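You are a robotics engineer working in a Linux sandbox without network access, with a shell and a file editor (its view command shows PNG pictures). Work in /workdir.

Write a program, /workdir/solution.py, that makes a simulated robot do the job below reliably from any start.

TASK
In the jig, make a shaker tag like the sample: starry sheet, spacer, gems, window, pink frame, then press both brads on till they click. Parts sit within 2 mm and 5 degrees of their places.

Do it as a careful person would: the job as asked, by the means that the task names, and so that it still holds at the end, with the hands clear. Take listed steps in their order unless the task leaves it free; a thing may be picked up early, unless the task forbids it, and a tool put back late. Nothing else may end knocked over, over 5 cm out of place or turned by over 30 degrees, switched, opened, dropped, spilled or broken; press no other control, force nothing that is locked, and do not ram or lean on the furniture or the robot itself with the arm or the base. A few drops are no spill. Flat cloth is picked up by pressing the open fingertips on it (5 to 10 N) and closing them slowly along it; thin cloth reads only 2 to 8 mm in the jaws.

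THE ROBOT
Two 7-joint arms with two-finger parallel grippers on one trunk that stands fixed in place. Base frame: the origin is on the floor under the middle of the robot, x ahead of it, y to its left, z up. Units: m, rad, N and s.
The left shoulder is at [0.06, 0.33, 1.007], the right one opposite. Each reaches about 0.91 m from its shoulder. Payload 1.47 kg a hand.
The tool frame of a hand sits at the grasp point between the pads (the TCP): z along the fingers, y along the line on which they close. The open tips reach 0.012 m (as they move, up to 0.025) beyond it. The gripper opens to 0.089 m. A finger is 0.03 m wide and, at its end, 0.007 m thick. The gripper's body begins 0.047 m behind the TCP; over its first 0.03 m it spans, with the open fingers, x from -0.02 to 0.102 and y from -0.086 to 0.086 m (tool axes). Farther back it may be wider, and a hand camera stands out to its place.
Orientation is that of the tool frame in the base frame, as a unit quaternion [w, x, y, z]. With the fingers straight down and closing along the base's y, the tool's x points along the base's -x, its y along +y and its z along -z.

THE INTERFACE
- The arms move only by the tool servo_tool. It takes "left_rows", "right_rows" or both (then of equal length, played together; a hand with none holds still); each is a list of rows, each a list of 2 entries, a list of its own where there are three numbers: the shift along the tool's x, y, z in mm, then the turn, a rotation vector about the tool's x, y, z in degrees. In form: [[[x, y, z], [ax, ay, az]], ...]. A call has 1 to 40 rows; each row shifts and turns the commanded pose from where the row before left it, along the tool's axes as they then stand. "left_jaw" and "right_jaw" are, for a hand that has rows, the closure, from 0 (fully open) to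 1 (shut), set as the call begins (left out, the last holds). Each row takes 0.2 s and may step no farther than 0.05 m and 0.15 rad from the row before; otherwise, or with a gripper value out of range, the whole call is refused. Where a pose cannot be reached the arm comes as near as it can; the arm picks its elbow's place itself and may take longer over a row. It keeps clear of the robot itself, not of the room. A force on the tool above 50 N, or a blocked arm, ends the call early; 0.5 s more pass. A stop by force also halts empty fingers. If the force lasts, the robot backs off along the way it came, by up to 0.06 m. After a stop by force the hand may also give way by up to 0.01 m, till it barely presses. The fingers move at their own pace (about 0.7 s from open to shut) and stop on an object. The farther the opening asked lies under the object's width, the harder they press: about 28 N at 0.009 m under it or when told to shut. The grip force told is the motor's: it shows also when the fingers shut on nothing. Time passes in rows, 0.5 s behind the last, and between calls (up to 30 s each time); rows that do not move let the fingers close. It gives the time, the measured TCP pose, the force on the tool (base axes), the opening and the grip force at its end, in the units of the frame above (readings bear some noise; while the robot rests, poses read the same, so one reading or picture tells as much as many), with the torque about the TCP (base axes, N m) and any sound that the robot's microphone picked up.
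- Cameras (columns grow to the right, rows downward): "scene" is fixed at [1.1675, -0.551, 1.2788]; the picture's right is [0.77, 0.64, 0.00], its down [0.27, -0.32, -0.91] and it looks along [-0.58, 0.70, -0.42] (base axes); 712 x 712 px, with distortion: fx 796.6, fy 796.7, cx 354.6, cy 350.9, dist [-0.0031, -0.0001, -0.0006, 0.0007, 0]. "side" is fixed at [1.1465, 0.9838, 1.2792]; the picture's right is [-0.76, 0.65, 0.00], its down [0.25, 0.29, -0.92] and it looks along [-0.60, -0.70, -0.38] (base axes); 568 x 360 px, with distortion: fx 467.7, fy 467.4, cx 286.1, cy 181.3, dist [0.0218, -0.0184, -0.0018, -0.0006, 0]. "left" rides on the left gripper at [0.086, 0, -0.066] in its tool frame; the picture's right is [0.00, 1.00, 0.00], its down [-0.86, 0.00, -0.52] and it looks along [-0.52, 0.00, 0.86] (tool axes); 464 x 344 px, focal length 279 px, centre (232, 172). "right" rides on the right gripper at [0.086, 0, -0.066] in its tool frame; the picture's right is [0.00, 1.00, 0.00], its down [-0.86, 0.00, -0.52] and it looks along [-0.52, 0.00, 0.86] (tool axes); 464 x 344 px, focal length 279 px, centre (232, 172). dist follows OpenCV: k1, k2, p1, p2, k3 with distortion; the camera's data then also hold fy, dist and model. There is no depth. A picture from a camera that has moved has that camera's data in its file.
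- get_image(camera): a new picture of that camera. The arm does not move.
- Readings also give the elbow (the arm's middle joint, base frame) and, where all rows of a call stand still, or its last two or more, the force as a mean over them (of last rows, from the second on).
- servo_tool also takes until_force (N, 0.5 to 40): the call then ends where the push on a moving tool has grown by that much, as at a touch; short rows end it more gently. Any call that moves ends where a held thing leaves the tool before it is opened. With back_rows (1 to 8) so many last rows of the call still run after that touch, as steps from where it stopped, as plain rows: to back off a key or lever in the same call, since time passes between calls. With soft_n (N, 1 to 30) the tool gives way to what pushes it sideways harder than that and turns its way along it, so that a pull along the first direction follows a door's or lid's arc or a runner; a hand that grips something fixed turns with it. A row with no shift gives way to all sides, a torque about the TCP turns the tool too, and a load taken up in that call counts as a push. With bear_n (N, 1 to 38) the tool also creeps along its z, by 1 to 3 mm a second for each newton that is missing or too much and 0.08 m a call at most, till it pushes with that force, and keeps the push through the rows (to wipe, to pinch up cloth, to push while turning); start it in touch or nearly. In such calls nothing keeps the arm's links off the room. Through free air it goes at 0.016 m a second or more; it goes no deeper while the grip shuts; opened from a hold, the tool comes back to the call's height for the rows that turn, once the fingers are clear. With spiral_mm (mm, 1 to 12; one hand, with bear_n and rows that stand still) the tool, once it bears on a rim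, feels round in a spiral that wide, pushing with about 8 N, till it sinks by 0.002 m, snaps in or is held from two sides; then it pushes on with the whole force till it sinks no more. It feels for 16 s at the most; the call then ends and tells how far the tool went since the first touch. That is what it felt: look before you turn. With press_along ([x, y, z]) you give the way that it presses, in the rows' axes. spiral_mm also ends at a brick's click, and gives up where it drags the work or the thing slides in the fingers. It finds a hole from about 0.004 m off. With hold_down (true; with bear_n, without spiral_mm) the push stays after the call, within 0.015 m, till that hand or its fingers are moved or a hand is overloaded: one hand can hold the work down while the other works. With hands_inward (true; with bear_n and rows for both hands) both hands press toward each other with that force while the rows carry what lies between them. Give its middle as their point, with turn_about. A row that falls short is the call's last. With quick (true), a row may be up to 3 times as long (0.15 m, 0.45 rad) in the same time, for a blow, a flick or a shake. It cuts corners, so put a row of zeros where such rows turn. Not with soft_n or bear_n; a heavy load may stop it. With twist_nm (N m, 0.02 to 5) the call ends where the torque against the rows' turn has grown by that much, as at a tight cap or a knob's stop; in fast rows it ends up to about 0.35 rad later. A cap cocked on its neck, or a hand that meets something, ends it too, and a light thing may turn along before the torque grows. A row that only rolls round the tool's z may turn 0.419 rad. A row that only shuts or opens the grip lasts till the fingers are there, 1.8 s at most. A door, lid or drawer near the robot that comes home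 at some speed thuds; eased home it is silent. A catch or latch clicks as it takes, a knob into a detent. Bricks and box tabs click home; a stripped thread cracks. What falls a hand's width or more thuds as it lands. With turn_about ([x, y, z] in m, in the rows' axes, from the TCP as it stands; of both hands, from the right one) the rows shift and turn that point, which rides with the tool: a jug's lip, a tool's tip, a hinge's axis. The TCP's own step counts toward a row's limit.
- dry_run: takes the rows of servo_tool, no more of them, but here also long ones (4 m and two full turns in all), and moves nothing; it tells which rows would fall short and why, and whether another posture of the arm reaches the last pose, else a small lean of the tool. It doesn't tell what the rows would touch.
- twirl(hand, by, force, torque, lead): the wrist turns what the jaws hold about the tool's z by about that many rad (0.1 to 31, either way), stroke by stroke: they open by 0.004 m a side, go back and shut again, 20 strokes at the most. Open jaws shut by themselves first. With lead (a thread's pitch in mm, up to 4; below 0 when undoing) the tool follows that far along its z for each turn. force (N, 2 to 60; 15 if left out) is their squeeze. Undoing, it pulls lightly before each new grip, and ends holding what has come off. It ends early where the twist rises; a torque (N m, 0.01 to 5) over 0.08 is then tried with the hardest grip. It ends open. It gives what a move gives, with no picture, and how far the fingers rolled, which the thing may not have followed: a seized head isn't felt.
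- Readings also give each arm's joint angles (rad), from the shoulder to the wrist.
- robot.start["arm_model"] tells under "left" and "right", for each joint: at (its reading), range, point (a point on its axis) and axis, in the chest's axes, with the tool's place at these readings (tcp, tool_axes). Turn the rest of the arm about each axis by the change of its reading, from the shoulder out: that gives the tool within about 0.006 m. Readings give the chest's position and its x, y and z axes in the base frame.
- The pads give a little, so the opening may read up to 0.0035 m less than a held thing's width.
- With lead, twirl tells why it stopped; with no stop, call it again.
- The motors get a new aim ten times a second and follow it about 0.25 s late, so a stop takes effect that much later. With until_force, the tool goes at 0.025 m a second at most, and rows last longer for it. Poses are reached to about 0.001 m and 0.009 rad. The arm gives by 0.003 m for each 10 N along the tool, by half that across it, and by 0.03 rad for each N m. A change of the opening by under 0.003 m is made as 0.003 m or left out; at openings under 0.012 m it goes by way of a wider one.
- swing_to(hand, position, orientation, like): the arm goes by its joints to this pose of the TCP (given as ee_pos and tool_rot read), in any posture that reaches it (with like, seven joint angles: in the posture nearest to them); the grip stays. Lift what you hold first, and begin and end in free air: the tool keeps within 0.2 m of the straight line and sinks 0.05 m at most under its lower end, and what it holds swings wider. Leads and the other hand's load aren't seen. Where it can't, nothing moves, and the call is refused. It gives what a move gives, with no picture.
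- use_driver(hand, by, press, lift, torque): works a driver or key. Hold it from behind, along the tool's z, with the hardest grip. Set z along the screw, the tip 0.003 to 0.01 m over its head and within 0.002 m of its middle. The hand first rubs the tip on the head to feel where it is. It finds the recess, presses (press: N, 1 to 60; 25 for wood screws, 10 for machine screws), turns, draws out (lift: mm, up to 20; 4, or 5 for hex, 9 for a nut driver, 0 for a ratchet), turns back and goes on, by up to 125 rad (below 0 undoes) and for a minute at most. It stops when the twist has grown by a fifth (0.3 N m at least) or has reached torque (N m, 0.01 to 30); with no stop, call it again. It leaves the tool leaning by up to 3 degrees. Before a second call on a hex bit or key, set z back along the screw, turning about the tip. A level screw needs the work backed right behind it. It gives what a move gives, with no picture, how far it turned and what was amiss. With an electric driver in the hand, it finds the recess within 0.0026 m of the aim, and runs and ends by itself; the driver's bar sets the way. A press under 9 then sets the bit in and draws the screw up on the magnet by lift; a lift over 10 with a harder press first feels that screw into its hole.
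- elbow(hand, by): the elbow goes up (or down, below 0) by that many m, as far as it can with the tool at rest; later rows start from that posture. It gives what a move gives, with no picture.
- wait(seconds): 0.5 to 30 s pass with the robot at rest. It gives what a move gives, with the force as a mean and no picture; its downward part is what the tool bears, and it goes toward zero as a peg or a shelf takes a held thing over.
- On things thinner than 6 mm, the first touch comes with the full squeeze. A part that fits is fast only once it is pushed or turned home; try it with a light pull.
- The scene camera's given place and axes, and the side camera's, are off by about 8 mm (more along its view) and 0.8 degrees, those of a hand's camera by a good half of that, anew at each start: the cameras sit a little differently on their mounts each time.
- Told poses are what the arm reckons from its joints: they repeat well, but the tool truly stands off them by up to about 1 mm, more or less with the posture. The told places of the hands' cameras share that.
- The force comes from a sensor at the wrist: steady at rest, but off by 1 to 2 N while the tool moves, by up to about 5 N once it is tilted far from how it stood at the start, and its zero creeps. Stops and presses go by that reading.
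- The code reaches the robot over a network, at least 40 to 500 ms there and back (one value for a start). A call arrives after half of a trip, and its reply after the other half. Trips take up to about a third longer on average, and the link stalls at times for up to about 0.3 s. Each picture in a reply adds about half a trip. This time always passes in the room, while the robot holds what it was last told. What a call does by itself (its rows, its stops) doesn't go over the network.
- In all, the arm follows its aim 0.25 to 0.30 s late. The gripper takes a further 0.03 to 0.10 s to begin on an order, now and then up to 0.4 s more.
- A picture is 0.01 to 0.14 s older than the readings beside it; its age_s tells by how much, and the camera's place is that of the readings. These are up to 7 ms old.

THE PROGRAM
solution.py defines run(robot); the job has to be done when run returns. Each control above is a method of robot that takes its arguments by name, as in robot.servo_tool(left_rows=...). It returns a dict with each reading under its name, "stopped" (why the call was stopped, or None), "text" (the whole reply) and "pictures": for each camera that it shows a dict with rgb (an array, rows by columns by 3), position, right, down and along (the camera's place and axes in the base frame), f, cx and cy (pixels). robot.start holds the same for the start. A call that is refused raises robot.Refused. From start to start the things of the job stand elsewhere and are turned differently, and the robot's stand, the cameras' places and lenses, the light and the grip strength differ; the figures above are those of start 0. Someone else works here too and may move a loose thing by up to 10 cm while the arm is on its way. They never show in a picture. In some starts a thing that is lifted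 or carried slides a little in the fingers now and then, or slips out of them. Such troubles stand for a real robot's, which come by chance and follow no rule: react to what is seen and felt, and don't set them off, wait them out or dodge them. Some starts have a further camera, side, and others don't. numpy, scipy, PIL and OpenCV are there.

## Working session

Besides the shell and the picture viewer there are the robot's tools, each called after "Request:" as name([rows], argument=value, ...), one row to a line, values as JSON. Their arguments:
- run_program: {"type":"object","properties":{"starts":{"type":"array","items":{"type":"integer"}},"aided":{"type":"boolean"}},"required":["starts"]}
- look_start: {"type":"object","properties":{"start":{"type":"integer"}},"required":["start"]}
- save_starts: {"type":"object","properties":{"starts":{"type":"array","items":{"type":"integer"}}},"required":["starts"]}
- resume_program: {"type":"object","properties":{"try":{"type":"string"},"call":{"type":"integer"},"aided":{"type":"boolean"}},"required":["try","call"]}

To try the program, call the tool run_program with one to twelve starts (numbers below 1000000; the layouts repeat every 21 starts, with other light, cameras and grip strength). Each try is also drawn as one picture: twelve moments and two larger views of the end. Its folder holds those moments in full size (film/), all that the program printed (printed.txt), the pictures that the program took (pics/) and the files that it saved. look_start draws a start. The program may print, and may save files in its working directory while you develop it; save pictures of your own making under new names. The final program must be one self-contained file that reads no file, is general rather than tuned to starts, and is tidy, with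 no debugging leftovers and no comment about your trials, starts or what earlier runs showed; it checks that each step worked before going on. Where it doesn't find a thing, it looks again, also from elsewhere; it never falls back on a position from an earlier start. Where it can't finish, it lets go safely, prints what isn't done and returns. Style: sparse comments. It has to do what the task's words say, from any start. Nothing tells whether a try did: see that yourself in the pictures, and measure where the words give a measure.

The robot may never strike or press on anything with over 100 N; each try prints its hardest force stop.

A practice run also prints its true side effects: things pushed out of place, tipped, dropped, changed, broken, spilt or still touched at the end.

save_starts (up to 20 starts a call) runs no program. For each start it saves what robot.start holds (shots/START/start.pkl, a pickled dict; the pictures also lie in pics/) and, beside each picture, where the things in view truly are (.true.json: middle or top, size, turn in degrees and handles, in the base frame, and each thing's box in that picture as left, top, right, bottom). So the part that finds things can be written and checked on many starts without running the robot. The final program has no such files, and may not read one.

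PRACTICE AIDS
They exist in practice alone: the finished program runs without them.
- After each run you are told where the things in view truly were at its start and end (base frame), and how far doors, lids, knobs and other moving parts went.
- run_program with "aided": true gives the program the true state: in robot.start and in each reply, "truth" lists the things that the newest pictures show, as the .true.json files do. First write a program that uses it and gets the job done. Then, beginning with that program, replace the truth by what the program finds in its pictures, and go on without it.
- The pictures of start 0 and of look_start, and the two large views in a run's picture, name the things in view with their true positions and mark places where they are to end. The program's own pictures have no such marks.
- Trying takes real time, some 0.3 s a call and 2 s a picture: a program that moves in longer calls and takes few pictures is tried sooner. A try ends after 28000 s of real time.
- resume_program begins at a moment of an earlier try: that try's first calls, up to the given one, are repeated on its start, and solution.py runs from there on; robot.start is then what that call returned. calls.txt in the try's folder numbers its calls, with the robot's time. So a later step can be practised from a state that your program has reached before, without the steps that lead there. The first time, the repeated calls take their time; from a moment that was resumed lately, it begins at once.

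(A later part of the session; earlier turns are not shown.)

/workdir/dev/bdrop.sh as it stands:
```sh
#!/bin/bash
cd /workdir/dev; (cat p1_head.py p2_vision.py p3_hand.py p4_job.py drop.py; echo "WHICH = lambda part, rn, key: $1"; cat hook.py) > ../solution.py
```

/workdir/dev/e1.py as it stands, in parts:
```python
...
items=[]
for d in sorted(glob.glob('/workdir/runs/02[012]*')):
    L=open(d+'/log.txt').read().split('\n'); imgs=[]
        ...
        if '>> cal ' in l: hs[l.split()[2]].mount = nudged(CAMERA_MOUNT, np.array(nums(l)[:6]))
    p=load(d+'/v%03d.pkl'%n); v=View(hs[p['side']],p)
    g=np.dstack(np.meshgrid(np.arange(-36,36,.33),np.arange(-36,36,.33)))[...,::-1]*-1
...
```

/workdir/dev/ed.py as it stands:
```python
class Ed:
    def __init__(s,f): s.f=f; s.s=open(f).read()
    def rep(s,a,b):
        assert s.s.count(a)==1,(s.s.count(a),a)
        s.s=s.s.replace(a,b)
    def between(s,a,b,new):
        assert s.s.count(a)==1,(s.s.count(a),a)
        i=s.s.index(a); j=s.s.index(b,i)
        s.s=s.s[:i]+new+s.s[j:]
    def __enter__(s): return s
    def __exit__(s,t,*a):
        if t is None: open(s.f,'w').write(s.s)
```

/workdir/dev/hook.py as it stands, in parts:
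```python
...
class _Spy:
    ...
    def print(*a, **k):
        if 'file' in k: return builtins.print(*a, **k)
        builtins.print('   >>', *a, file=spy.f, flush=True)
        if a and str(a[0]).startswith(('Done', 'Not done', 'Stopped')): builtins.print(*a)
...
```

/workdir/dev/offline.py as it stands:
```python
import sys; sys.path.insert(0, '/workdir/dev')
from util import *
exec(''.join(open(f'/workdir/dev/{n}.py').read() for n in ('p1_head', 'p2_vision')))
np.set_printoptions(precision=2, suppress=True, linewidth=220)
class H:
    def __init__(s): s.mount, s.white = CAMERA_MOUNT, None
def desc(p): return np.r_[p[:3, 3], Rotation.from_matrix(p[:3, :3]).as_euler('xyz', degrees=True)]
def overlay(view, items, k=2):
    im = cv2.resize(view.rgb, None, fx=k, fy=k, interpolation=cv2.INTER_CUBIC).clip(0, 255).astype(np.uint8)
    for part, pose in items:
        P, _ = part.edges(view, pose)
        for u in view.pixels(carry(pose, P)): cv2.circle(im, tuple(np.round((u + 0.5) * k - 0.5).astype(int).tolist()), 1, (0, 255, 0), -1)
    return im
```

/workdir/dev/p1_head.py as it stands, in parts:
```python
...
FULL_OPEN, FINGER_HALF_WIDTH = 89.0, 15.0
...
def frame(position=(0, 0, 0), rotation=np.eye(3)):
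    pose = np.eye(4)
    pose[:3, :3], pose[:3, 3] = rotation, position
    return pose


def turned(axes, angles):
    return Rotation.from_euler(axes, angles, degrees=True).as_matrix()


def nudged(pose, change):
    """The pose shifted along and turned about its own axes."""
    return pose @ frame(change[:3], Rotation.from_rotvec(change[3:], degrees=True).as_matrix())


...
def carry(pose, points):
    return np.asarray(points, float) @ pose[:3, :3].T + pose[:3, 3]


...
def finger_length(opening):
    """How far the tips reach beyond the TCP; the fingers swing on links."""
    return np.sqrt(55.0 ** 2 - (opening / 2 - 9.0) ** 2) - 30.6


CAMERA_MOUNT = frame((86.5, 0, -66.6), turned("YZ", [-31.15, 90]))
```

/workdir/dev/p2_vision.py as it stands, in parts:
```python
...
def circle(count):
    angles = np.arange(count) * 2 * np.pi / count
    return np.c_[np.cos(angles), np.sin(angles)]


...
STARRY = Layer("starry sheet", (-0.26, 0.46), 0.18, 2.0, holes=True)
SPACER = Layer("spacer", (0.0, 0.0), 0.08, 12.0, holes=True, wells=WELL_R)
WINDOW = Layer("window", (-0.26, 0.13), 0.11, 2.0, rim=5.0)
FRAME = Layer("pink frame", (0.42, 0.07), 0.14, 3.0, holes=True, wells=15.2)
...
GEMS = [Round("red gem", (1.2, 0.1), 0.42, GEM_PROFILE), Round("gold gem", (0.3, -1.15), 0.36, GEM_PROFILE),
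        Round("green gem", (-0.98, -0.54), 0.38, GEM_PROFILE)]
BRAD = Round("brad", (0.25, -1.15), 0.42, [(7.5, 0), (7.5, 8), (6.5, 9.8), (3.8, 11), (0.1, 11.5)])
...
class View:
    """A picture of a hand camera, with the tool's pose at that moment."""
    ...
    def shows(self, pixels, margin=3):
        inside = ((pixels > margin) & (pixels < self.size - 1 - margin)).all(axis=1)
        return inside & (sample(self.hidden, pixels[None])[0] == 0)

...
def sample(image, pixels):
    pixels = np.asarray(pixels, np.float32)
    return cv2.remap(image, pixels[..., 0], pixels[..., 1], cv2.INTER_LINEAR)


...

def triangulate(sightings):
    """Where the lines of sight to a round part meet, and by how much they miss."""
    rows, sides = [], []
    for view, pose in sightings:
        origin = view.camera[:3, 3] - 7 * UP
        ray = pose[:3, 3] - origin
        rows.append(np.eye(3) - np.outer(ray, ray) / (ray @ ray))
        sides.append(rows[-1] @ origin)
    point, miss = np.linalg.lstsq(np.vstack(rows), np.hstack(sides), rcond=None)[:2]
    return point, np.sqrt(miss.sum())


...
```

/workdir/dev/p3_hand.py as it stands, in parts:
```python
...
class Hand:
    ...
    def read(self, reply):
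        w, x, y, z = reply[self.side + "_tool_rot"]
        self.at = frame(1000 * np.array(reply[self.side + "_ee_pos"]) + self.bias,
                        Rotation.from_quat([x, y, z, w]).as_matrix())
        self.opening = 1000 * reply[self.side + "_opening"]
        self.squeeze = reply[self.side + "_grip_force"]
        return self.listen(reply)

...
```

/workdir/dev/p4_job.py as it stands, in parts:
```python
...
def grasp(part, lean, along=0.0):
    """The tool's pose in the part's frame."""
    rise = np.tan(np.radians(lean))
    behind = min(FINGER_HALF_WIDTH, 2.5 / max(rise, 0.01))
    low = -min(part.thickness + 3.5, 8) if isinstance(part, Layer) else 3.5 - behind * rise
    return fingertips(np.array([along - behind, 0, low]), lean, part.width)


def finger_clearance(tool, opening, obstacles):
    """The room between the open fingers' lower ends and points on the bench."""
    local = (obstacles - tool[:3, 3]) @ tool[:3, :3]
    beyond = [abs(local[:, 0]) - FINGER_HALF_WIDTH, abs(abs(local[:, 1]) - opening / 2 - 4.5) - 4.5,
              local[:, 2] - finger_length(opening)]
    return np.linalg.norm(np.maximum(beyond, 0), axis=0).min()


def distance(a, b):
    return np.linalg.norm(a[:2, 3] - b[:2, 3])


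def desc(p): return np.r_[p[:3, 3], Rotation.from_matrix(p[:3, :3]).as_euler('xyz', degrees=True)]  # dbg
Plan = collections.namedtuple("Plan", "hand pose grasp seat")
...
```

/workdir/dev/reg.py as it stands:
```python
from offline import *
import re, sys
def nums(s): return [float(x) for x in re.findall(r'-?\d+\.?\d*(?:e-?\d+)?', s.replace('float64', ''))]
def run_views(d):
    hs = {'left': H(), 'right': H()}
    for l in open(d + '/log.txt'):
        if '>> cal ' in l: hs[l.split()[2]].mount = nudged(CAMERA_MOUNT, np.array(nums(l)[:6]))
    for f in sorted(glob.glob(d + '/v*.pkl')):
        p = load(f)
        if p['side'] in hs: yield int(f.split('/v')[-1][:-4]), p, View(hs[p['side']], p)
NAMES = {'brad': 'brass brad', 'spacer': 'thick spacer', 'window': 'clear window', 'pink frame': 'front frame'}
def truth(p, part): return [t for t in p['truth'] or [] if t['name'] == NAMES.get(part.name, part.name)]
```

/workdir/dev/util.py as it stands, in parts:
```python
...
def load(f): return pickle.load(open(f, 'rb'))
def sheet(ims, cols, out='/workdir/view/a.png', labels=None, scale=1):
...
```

```bash
cd /workdir/dev; cp p2_vision.py p2_vision.bak; cp p4_job.py p4_job.bak
python - <<'E'
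from ed import Ed
with Ed('p2_vision.py') as e:
    e.rep('''def triangulate(sightings):''','''def edges_around(view, part, pose, height):
    """Points on the rims and other edges near a round part, taken to lie at this height."""
    logs = cv2.GaussianBlur(view.logs, (0, 0), 0.8)
    contrast = np.hypot(*(cv2.Sobel(logs, -1, *axis, scale=1 / 8) for axis in ((1, 0), (0, 1)))).max(axis=2)
    offsets = np.vstack([radius * circle(3 * radius) for radius in range(int(part.width / 2) + 7, 36, 2)])
    points = np.c_[offsets + pose[:2, 3], np.full(len(offsets), height)]
    pixels = view.pixels(points)
    return points[view.shows(pixels) & (sample(contrast, pixels[None])[0] > 0.045)]


def triangulate(sightings):''')
with Ed('p4_job.py') as e:
    e.between('def finger_clearance(', 'def distance(', '''def crowding(tool, opening, obstacles):
    """How much these points on the bench are in the way of the open fingers' lower ends."""
    local = (obstacles - tool[:3, 3]) @ tool[:3, :3]
    beyond = [abs(local[:, 0]) - FINGER_HALF_WIDTH, abs(local[:, 1]) - opening / 2 - 9,
              local[:, 2] - finger_length(opening)]
    return np.linalg.norm(np.maximum(3 - np.linalg.norm(np.maximum(beyond, 0), axis=0), 0))


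''')
E
cat > c1.py <<'E'
from reg import *
exec(open('/workdir/dev/p4_job.py').read().split('def desc(')[0])
items=[]
for d in sorted(glob.glob('/workdir/runs/02[012]*')):
    L=open(d+'/log.txt').read().split('\n'); imgs=[]
    for k,l in enumerate(L):
        if ' IMG ' in l: imgs.append(int(l.split()[0]))
        if '>> PUT' in l:
            part=next(q for q in GEMS+[BRAD,STARRY,SPACER,WINDOW,FRAME] if 'PUT '+q.name in l); c=nums(l)
            blocked=any('BLOCKED' in x for x in L[k:k+8])
            if isinstance(part,Round): items.append((d,imgs[-2],part,frame(c[:3],turned('xyz',c[3:6])),c[6],blocked))
ims=[];lab=[];norm=[]
for d,n,part,pose,lean,blocked in items:
    hs={'left':H(),'right':H()}
    for l in open(d+'/log.txt'):
        if '>> cal ' in l: hs[l.split()[2]].mount = nudged(CAMERA_MOUNT, np.array(nums(l)[:6])); level=nums(l)[8]
    p=load(d+'/v%03d.pkl'%n); v=View(hs[p['side']],p)
    E=edges_around(v,part,pose,level-3.5)
    c=crowding(pose@grasp(part,lean),part.gape,E)
    opts=[(0.1*abs(o)+l+CW*crowding(pose@frame(rotation=turned('z',o))@grasp(part,l),part.gape,E),o,l) for o in range(-90,91,10) for l in range(int(lean),52,3) for CW in [float(sys.argv[1])]]
    b=min(opts)
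    if '022' not in d: norm.append(c)
    if c>0 or blocked:
        cb=crowding(pose@frame(rotation=turned('z',b[1]))@grasp(part,b[2]),part.gape,E)
        print(d[-11:],n,part.name,'z%.1f'%pose[2,3],'lean',lean,'BLOCKED' if blocked else '','crowd %.1f'%c,'->',b[1:], '%.1f'%cb)
        g=np.dstack(np.meshgrid(np.arange(-36,36,.33),np.arange(-36,36,.33)))[...,::-1]*-1
        px=v.pixels(np.c_[g.reshape(-1,2)+pose[:2,3],np.full(g.size//2,level-3.5)]).reshape(g.shape)
        im=sample(v.rgb,px); im=np.ascontiguousarray(255*(im/im.max())**.7).astype(np.uint8)
        P=lambda q: tuple(np.round((36-(q[:2]-pose[:2,3])[::-1])/.33).astype(int).tolist())
        for q in E: cv2.circle(im,P(q),1,(255,0,255),-1)
        for (o,l),col in (((0,lean),(255,0,0)),(b[1:],(0,255,0))):
            T=pose@frame(rotation=turned('z',o))@grasp(part,l)
            for s in (-1,1):
                cs=carry(T,[(x,s*(part.gape/2+y),finger_length(part.gape)) for x,y in ((-15,0),(15,0),(15,8),(-15,8))])
                cv2.polylines(im,[np.array([P(q) for q in cs])],True,col,1)
        ims.append(im); lab.append(d[-2:]+':%d'%n+('B' if blocked else ''))
print(len(norm), np.sum(np.array(norm)>0))
sheet(ims[-35:],7,labels=lab[-35:])
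E
python c1.py 5
```

```text
020_start15 112 red gem z763.9 lean 0.0  crowd 7.1 -> (30, 15) 0.0
020_start15 152 gold gem z763.9 lean 0.0  crowd 5.3 -> (30, 12) 0.3
020_start15 220 green gem z764.8 lean 0.0  crowd 0.2 -> (0, 0) 0.2
020_start15 351 brad z764.3 lean 18.0  crowd 4.7 -> (-70, 18) 0.1
020_start16 109 red gem z763.7 lean 0.0  crowd 7.7 -> (20, 15) 0.0
020_start16 180 gold gem z764.1 lean 0.0  crowd 6.2 -> (20, 15) 0.0
020_start16 219 green gem z764.4 lean 0.0  crowd 6.2 -> (30, 15) 0.0
020_start16 354 brad z764.4 lean 6.0  crowd 6.6 -> (-90, 12) 0.1
020_start16 400 brad z764.1 lean 15.0  crowd 0.4 -> (-10, 15) 0.0
020_start17 165 gold gem z762.4 lean 18.0  crowd 5.8 -> (40, 18) 0.0
020_start17 244 green gem z762.9 lean 9.0  crowd 10.9 -> (50, 15) 0.4
020_start17 427 brad z763.8 lean 0.0  crowd 3.6 -> (0, 0) 3.6
020_start19 127 red gem z763.8 lean 0.0  crowd 8.4 -> (30, 18) 0.0
020_start19 199 gold gem z763.7 lean 0.0  crowd 6.6 -> (50, 15) 0.0
020_start19 231 green gem z763.8 lean 0.0  crowd 6.9 -> (50, 15) 0.0
020_start19 430 brad z762.8 lean 0.0  crowd 3.0 -> (0, 0) 3.0
/020_start5 115 red gem z763.3 lean 0.0  crowd 6.8 -> (20, 15) 0.0
/020_start5 185 gold gem z763.0 lean 0.0  crowd 6.3 -> (30, 12) 0.2
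/020_start5 262 green gem z763.9 lean 0.0  crowd 6.6 -> (20, 15) 0.0
/020_start5 420 brad z762.9 lean 33.0  crowd 2.4 -> (-20, 33) 0.0
021_start21 127 red gem z763.9 lean 0.0  crowd 5.7 -> (30, 15) 0.0
021_start21 162 gold gem z762.8 lean 0.0  crowd 3.0 -> (30, 0) 2.2
021_start21 194 green gem z764.2 lean 0.0  crowd 3.1 -> (30, 12) 0.1
021_start21 293 brad z762.6 lean 27.0  crowd 4.2 -> (70, 27) 0.0
021_start21 336 brad z763.6 lean 6.0  crowd 3.0 -> (0, 15) 0.0
021_start22 127 red gem z764.9 lean 0.0  crowd 5.7 -> (40, 15) 0.0
021_start22 165 gold gem z763.1 lean 0.0  crowd 5.4 -> (50, 12) 0.2
021_start22 197 green gem z763.2 lean 0.0  crowd 7.6 -> (40, 15) 0.2
021_start22 348 brad z764.2 lean 0.0  crowd 4.0 -> (10, 15) 0.0
021_start23 109 red gem z763.8 lean 9.0  crowd 9.8 -> (20, 15) 0.0
021_start23 144 gold gem z763.1 lean 0.0  crowd 6.1 -> (20, 15) 0.0
021_start23 179 green gem z764.6 lean 0.0  crowd 2.6 -> (0, 0) 2.6
021_start23 272 brad z764.6 lean 36.0  crowd 3.0 -> (20, 36) 0.0
021_start24 115 red gem z764.6 lean 3.0  crowd 9.2 -> (30, 15) 0.0
021_start24 192 green gem z764.9 lean 0.0  crowd 2.5 -> (0, 0) 2.5
021_start24 338 brad z764.4 lean 0.0  crowd 3.6 -> (0, 0) 3.6
021_start25 126 red gem z764.0 lean 3.0  crowd 6.7 -> (40, 15) 0.0
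021_start25 158 gold gem z764.1 lean 0.0  crowd 0.4 -> (0, 0) 0.4
021_start25 203 green gem z764.9 lean 0.0  crowd 3.2 -> (0, 0) 3.2
021_start25 336 brad z764.0 lean 0.0  crowd 3.6 -> (0, 0) 3.6
021_start26 118 red gem z764.4 lean 0.0  crowd 7.1 -> (20, 15) 0.0
021_start26 150 gold gem z763.6 lean 0.0  crowd 1.5 -> (10, 0) 0.0
021_start26 182 green gem z764.5 lean 0.0  crowd 6.1 -> (10, 15) 0.0
021_start27 124 red gem z763.0 lean 0.0  crowd 3.3 -> (-40, 0) 2.2
021_start27 189 gold gem z763.4 lean 0.0  crowd 8.6 -> (60, 15) 0.0
021_start27 221 green gem z763.7 lean 0.0  crowd 7.4 -> (50, 15) 0.0
021_start27 320 brad z763.7 lean 3.0  crowd 4.2 -> (20, 15) 0.0
021_start28 121 red gem z764.6 lean 15.0  crowd 5.5 -> (30, 18) 0.0
021_start28 153 gold gem z763.2 lean 6.0  crowd 6.5 -> (40, 12) 0.1
021_start28 189 green gem z764.0 lean 0.0  crowd 2.6 -> (0, 0) 2.6
021_start28 285 brad z764.0 lean 36.0  crowd 4.7 -> (-30, 36) 0.0
021_start29 118 red gem z764.3 lean 18.0  crowd 0.2 -> (0, 18) 0.2
021_start29 153 gold gem z763.8 lean 18.0  crowd 6.1 -> (40, 18) 0.0
021_start29 185 green gem z763.6 lean 9.0  crowd 10.3 -> (40, 15) 0.0
021_start29 330 brad z765.7 lean 0.0  crowd 1.5 -> (0, 0) 1.5
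021_start30 118 red gem z764.2 lean 0.0  crowd 5.7 -> (30, 15) 0.0
021_start30 171 gold gem z763.3 lean 0.0  crowd 6.8 -> (30, 12) 0.2
021_start30 206 green gem z764.8 lean 0.0  crowd 4.0 -> (20, 15) 0.0
021_start30 299 brad z764.6 lean 15.0  crowd 5.2 -> (-70, 15) 0.0
021_start31 151 red gem z761.8 lean 3.0  crowd 6.3 -> (30, 15) 0.0
021_start31 183 gold gem z762.6 lean 0.0  crowd 6.7 -> (50, 12) 0.0
021_start31 225 green gem z762.2 lean 0.0  crowd 3.6 -> (50, 0) 2.2
021_start31 399 brad z763.8 lean 0.0  crowd 6.4 -> (40, 18) 0.3
021_start32 120 red gem z764.4 lean 3.0  crowd 9.0 -> (30, 15) 0.0
021_start32 159 gold gem z764.5 lean 0.0  crowd 4.4 -> (30, 15) 0.0
021_start32 191 green gem z764.4 lean 0.0  crowd 4.7 -> (30, 15) 0.0
021_start32 340 brad z763.7 lean 0.0  crowd 8.0 -> (40, 18) 0.0
022_start34 124 red gem z762.8 lean 9.0  crowd 9.0 -> (50, 15) 0.0
022_start34 148 red gem z764.1 lean 9.0  crowd 11.9 -> (40, 15) 0.7
022_start34 180 gold gem z764.0 lean 6.0  crowd 7.8 -> (30, 15) 0.0
022_start34 275 green gem z763.1 lean 0.0  crowd 7.2 -> (40, 15) 0.0
022_start34 435 brad z760.0 lean 18.0 BLOCKED crowd 10.9 -> (30, 24) 7.2
022_start34 446 brad z760.4 lean 18.0 BLOCKED crowd 7.1 -> (10, 27) 3.5
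022_start34 457 brad z760.4 lean 18.0 BLOCKED crowd 6.6 -> (-30, 27) 1.7
022_start34 468 brad z760.1 lean 18.0 BLOCKED crowd 7.3 -> (-20, 30) 2.4
022_start34 479 brad z759.0 lean 18.0 BLOCKED crowd 8.2 -> (-20, 27) 4.1
022_start35 118 red gem z764.0 lean 3.0  crowd 9.5 -> (40, 15) 0.1
022_start35 151 red gem z761.8 lean 3.0  crowd 11.6 -> (10, 21) 6.4
022_start35 203 gold gem z764.5 lean 0.0  crowd 5.5 -> (40, 12) 0.0
022_start35 230 gold gem z761.0 lean 9.0 BLOCKED crowd 13.7 -> (80, 24) 2.6
022_start35 243 gold gem z761.9 lean 18.0 BLOCKED crowd 8.2 -> (-50, 30) 0.5
022_start35 262 gold gem z761.5 lean 15.0  crowd 8.2 -> (-30, 27) 0.8
022_start35 294 green gem z764.8 lean 0.0  crowd 6.4 -> (40, 15) 0.0
022_start35 318 green gem z762.1 lean 0.0 BLOCKED crowd 14.0 -> (50, 24) 1.2
022_start35 329 green gem z761.1 lean 0.0 BLOCKED crowd 14.4 -> (-60, 30) 0.7
022_start35 340 green gem z760.8 lean 0.0 BLOCKED crowd 7.7 -> (0, 27) 0.2
022_start35 351 green gem z760.8 lean 0.0 BLOCKED crowd 13.5 -> (60, 27) 0.2
022_start35 362 green gem z759.9 lean 0.0 BLOCKED crowd 14.1 -> (60, 27) 1.2
022_start36 109 red gem z764.8 lean 0.0  crowd 4.2 -> (30, 15) 0.0
022_start36 133 red gem z762.0 lean 0.0 BLOCKED crowd 13.3 -> (10, 21) 0.9
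022_start36 144 red gem z761.1 lean 0.0 BLOCKED crowd 11.0 -> (70, 24) 0.5
022_start36 155 red gem z758.1 lean 0.0 BLOCKED crowd 8.0 -> (-60, 0) 6.0
022_start36 166 red gem z759.4 lean 0.0 BLOCKED crowd 10.2 -> (10, 27) 1.4
022_start36 177 red gem z759.7 lean 0.0 BLOCKED crowd 11.1 -> (30, 21) 0.2
022_start37 112 red gem z763.9 lean 0.0  crowd 6.3 -> (20, 15) 0.0
022_start37 136 red gem z761.1 lean 0.0  crowd 14.6 -> (0, 27) 1.8
022_start37 149 red gem z760.0 lean 0.0 BLOCKED crowd 12.4 -> (0, 27) 1.7
022_start37 160 red gem z759.7 lean 0.0 BLOCKED crowd 14.0 -> (50, 30) 0.7
022_start37 171 red gem z761.2 lean 0.0 BLOCKED crowd 11.1 -> (-60, 21) 0.8
022_start37 182 red gem z760.9 lean 0.0  crowd 12.6 -> (10, 21) 4.4
86 67
```

View /workdir/view/a.png

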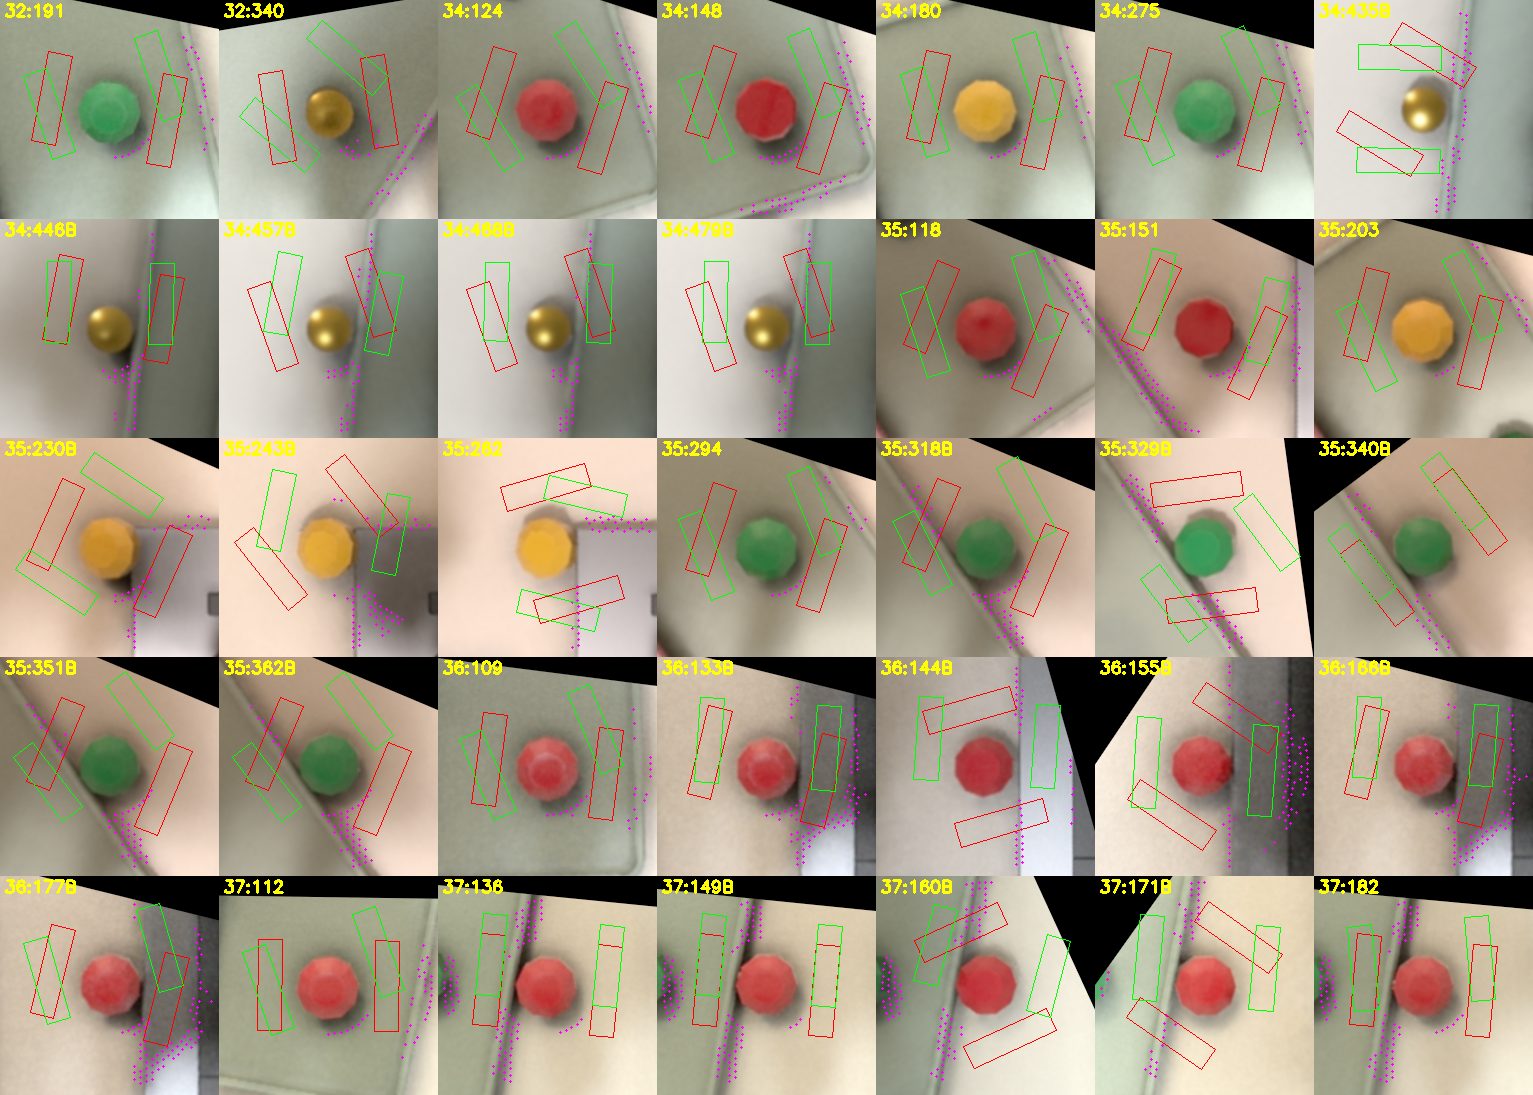

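```bash
cd /workdir/dev
python - <<'E'
from ed import Ed
with Ed('p2_vision.py') as e:
    e.between('def edges_around(','def triangulate(','''def ledges(view, part, pose, height):
    """Points at this height on and behind the straight edges near a round part, such as a tray's rim."""
    grid = np.stack(np.meshgrid(np.arange(-2, 18) + part.width / 2, np.arange(-26, 27, 2), 0), axis=-1)[:, :, 0]
    lines = []
    for yaw in range(0, 360, 4):
        points = carry(frame(np.r_[pose[:2, 3], height], turned("z", yaw)), grid)
        logs = sample(view.logs, view.pixels(points.reshape(-1, 3)).reshape(*points.shape[:2], 2))
        across, along = (np.linalg.norm(np.gradient(logs, axis=axis), axis=2) for axis in (1, 0))
        scores = np.percentile(across - 2 * along, 55, axis=0)
        lines.append((scores.max(), yaw, points[:, scores.argmax():].reshape(-1, 3)[::3]))
    found = [points for score, yaw, points in lines
             if score > THR and score >= max(other for other, way, _ in lines if np.cos(np.radians(way - yaw)) > 0.7)]
    print('   ', [(round(float(score), 3), yaw) for score, yaw, points in lines if score > 0.005 and score >= max(other for other, way, _ in lines if np.cos(np.radians(way - yaw)) > 0.7)], end='')  # dbg
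    return np.vstack(found + [np.empty((0, 3))])


''')
s=open('c1.py').read().replace('edges_around(','ledges(').replace("items=[]","import offline; offline.THR=float(sys.argv[2])\nitems=[]").replace("c=crowding(pose@grasp(part,lean),part.gape,E)","E=np.vstack([E,[0,0,0]]); c=crowding(pose@grasp(part,lean),part.gape,E)").replace("    if c>0 or blocked:","    if not (c>0 or blocked): print(d[-11:],n)\n    else:")
open('c1.py','w').write(s)
E
python c1.py 5 0.015 | cut -c1-150 | awk 'NR%3==0 || NR>84'
```

```text
    [(0.81, 92)]020_start15 220
    [(0.057, 260)]020_start16 109 red gem z763.7 lean 0.0  crowd 2.5 -> (50, 0) 0.0
    [(0.008, 212), (0.011, 264), (0.007, 352)]020_start16 354
    [(0.04, 248), (0.018, 316)]020_start17 165 gold gem z762.4 lean 18.0  crowd 1.6 -> (-20, 18) 0.1
    [(0.023, 64), (0.017, 240)]020_start17 427 brad z763.8 lean 0.0  crowd 7.5 -> (60, 0) 0.0
    [(0.012, 120), (0.053, 256)]020_start19 231 green gem z763.8 lean 0.0  crowd 1.2 -> (0, 0) 1.2
    [(0.007, 184), (0.062, 252)]/020_start5 115 red gem z763.3 lean 0.0  crowd 3.2 -> (40, 0) 0.0
    [(0.008, 256)]/020_start5 398
    [(0.006, 160), (0.014, 296)]021_start21 127
    [(0.017, 288)]021_start21 293 brad z762.6 lean 27.0  crowd 4.3 -> (-20, 27) 0.0
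    [(0.012, 140), (0.03, 248), (0.007, 336)]021_start22 165 gold gem z763.1 lean 0.0  crowd 16.7 -> (80, 0) 0.0
    [(0.039, 52), (0.012, 260)]021_start22 348 brad z764.2 lean 0.0  crowd 22.8 -> (50, 21) 0.4
    [(0.034, 264)]021_start23 179 green gem z764.6 lean 0.0  crowd 0.3 -> (0, 0) 0.3
    [(0.008, 152), (0.031, 288)]021_start24 115 red gem z764.6 lean 3.0  crowd 1.5 -> (-40, 3) 0.0
    [(0.009, 76)]021_start24 292
    [(0.005, 160), (0.028, 272)]021_start25 158 gold gem z764.1 lean 0.0  crowd 4.1 -> (-60, 0) 0.0
    [(0.028, 52)]021_start25 336 brad z764.0 lean 0.0  crowd 20.5 -> (40, 18) 0.5
    [(0.008, 68), (0.043, 252)]021_start26 182 green gem z764.5 lean 0.0  crowd 3.2 -> (50, 0) 0.0
    [(0.029, 100), (0.032, 280)]021_start27 124 red gem z763.0 lean 0.0  crowd 18.5 -> (60, 9) 0.2
    [(0.037, 60), (0.022, 280)]021_start27 320 brad z763.7 lean 3.0  crowd 14.4 -> (50, 15) 0.4
    [(0.012, 288)]021_start28 153
    [(0.015, 72)]021_start28 337 brad z764.4 lean 9.0  crowd 5.7 -> (40, 9) 0.0
    [(0.087, 264)]021_start29 185 green gem z763.6 lean 9.0  crowd 1.3 -> (-40, 9) 0.0
    [(0.034, 280)]021_start30 118 red gem z764.2 lean 0.0  crowd 2.2 -> (-50, 0) 0.0
    [(0.015, 200), (0.006, 300)]021_start30 299 brad z764.6 lean 15.0  crowd 5.7 -> (40, 15) 0.0
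    [(0.016, 152), (0.03, 256)]021_start31 183 gold gem z762.6 lean 0.0  crowd 18.9 -> (-20, 18) 0.7
    [(0.022, 60), (0.019, 244)]021_start31 399 brad z763.8 lean 0.0  crowd 17.8 -> (50, 12) 0.5
    [(0.007, 84), (0.011, 152)]021_start32 191
    [(0.008, 72)]021_start32 294
    [(0.02, 104), (0.01, 248)]021_start32 340 brad z763.7 lean 0.0  crowd 24.4 -> (90, 21) 0.3
    [(0.031, 284)]022_start34 124 red gem z762.8 lean 9.0  crowd 1.2 -> (-30, 9) 0.0
    [(0.068, 288)]022_start34 148
    [(0.011, 148), (0.02, 288)]022_start34 180 gold gem z764.0 lean 6.0  crowd 0.8 -> (-30, 6) 0.0
    [(0.934, 92), (0.163, 324)]022_start34 228
    [(0.011, 136), (0.021, 252)]022_start34 275 green gem z763.1 lean 0.0  crowd 20.5 -> (-90, 9) 0.4
    [(0.01, 12), (0.742, 92), (0.006, 212), (2.145, 272), (0.057, 324)]022_start34 311
    [(0.02, 64)]022_start34 414 brad z763.1 lean 18.0  crowd 9.8 -> (50, 18) 0.0
    [(0.17, 264)]022_start34 435 brad z760.0 lean 18.0 BLOCKED crowd 11.7 -> (20, 24) 2.3
    [(0.016, 36), (0.168, 260)]022_start34 446 brad z760.4 lean 18.0 BLOCKED crowd 22.4 -> (-90, 33) 1.4
    [(0.032, 104), (0.119, 264)]022_start34 457 brad z760.4 lean 18.0 BLOCKED crowd 30.4 -> (80, 36) 7.9
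    [(0.022, 96), (0.128, 264)]022_start34 468 brad z760.1 lean 18.0 BLOCKED crowd 29.9 -> (70, 39) 3.2
    [(0.02, 104), (0.094, 264)]022_start34 479 brad z759.0 lean 18.0 BLOCKED crowd 34.3 -> (70, 36) 14.7
    [(0.006, 60), (0.006, 128), (0.02, 308)]022_start35 118 red gem z764.0 lean 3.0  crowd 1.1 -> (-10, 3) 0.0
    [(0.277, 124), (0.038, 228)]022_start35 151 red gem z761.8 lean 3.0  crowd 18.5 -> (60, 15) 1.4
    [(0.006, 128), (0.035, 256), (0.023, 308)]022_start35 203 gold gem z764.5 lean 0.0  crowd 21.4 -> (-90, 12) 0.0
    [(0.014, 104), (0.065, 352)]022_start35 230 gold gem z761.0 lean 9.0 BLOCKED crowd 17.8 -> (20, 33) 0.0
    [(0.02, 116)]022_start35 243 gold gem z761.9 lean 18.0 BLOCKED crowd 20.6 -> (80, 24) 0.5
    [(0.008, 84), (0.181, 268), (0.017, 352)]022_start35 262 gold gem z761.5 lean 15.0  crowd 26.3 -> (0, 36) 14.4
    [(0.024, 124), (0.029, 240), (0.043, 308)]022_start35 294 green gem z764.8 lean 0.0  crowd 23.3 -> (-50, 24) 5.6
    [(0.264, 124)]022_start35 318 green gem z762.1 lean 0.0 BLOCKED crowd 20.5 -> (-30, 24) 0.5
    [(0.505, 124)]022_start35 329 green gem z761.1 lean 0.0 BLOCKED crowd 20.9 -> (30, 27) 2.5
    [(0.251, 124), (0.005, 268)]022_start35 340 green gem z760.8 lean 0.0 BLOCKED crowd 26.9 -> (90, 36) 0.0
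    [(0.3, 124), (0.006, 340)]022_start35 351 green gem z760.8 lean 0.0 BLOCKED crowd 21.7 -> (-30, 27) 2.8
    [(0.219, 124)]022_start35 362 green gem z759.9 lean 0.0 BLOCKED crowd 21.7 -> (-30, 24) 4.6
    [(0.009, 4), (0.08, 272)]022_start36 109 red gem z764.8 lean 0.0  crowd 1.5 -> (10, 0) 0.3
    [(0.013, 132), (0.051, 264)]022_start36 133 red gem z762.0 lean 0.0 BLOCKED crowd 25.8 -> (-80, 21) 0.1
    [(0.013, 68), (0.243, 272)]022_start36 144 red gem z761.1 lean 0.0 BLOCKED crowd 18.6 -> (-10, 27) 0.1
    [(0.011, 88), (0.126, 268)]022_start36 155 red gem z758.1 lean 0.0 BLOCKED crowd 0.6 -> (10, 0) 0.0
    [(0.069, 268)]022_start36 166 red gem z759.4 lean 0.0 BLOCKED crowd 25.6 -> (-80, 33) 0.2
    [(0.111, 268)]022_start36 177 red gem z759.7 lean 0.0 BLOCKED crowd 25.6 -> (-80, 33) 0.0
    [(0.006, 164), (0.053, 260)]022_start37 112 red gem z763.9 lean 0.0  crowd 2.2 -> (50, 0) 0.0
    [(0.557, 80)]022_start37 136 red gem z761.1 lean 0.0  crowd 26.9 -> (90, 30) 0.2
    [(0.502, 80)]022_start37 149 red gem z760.0 lean 0.0 BLOCKED crowd 28.6 -> (80, 42) 0.2
    [(0.285, 80), (0.006, 244)]022_start37 160 red gem z759.7 lean 0.0 BLOCKED crowd 24.3 -> (-30, 27) 9.2
    [(0.285, 80)]022_start37 171 red gem z761.2 lean 0.0 BLOCKED crowd 20.7 -> (20, 30) 0.3
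    [(0.47, 80)]022_start37 182 red gem z760.9 lean 0.0  crowd 26.9 -> (80, 30) 0.7
86 67
```

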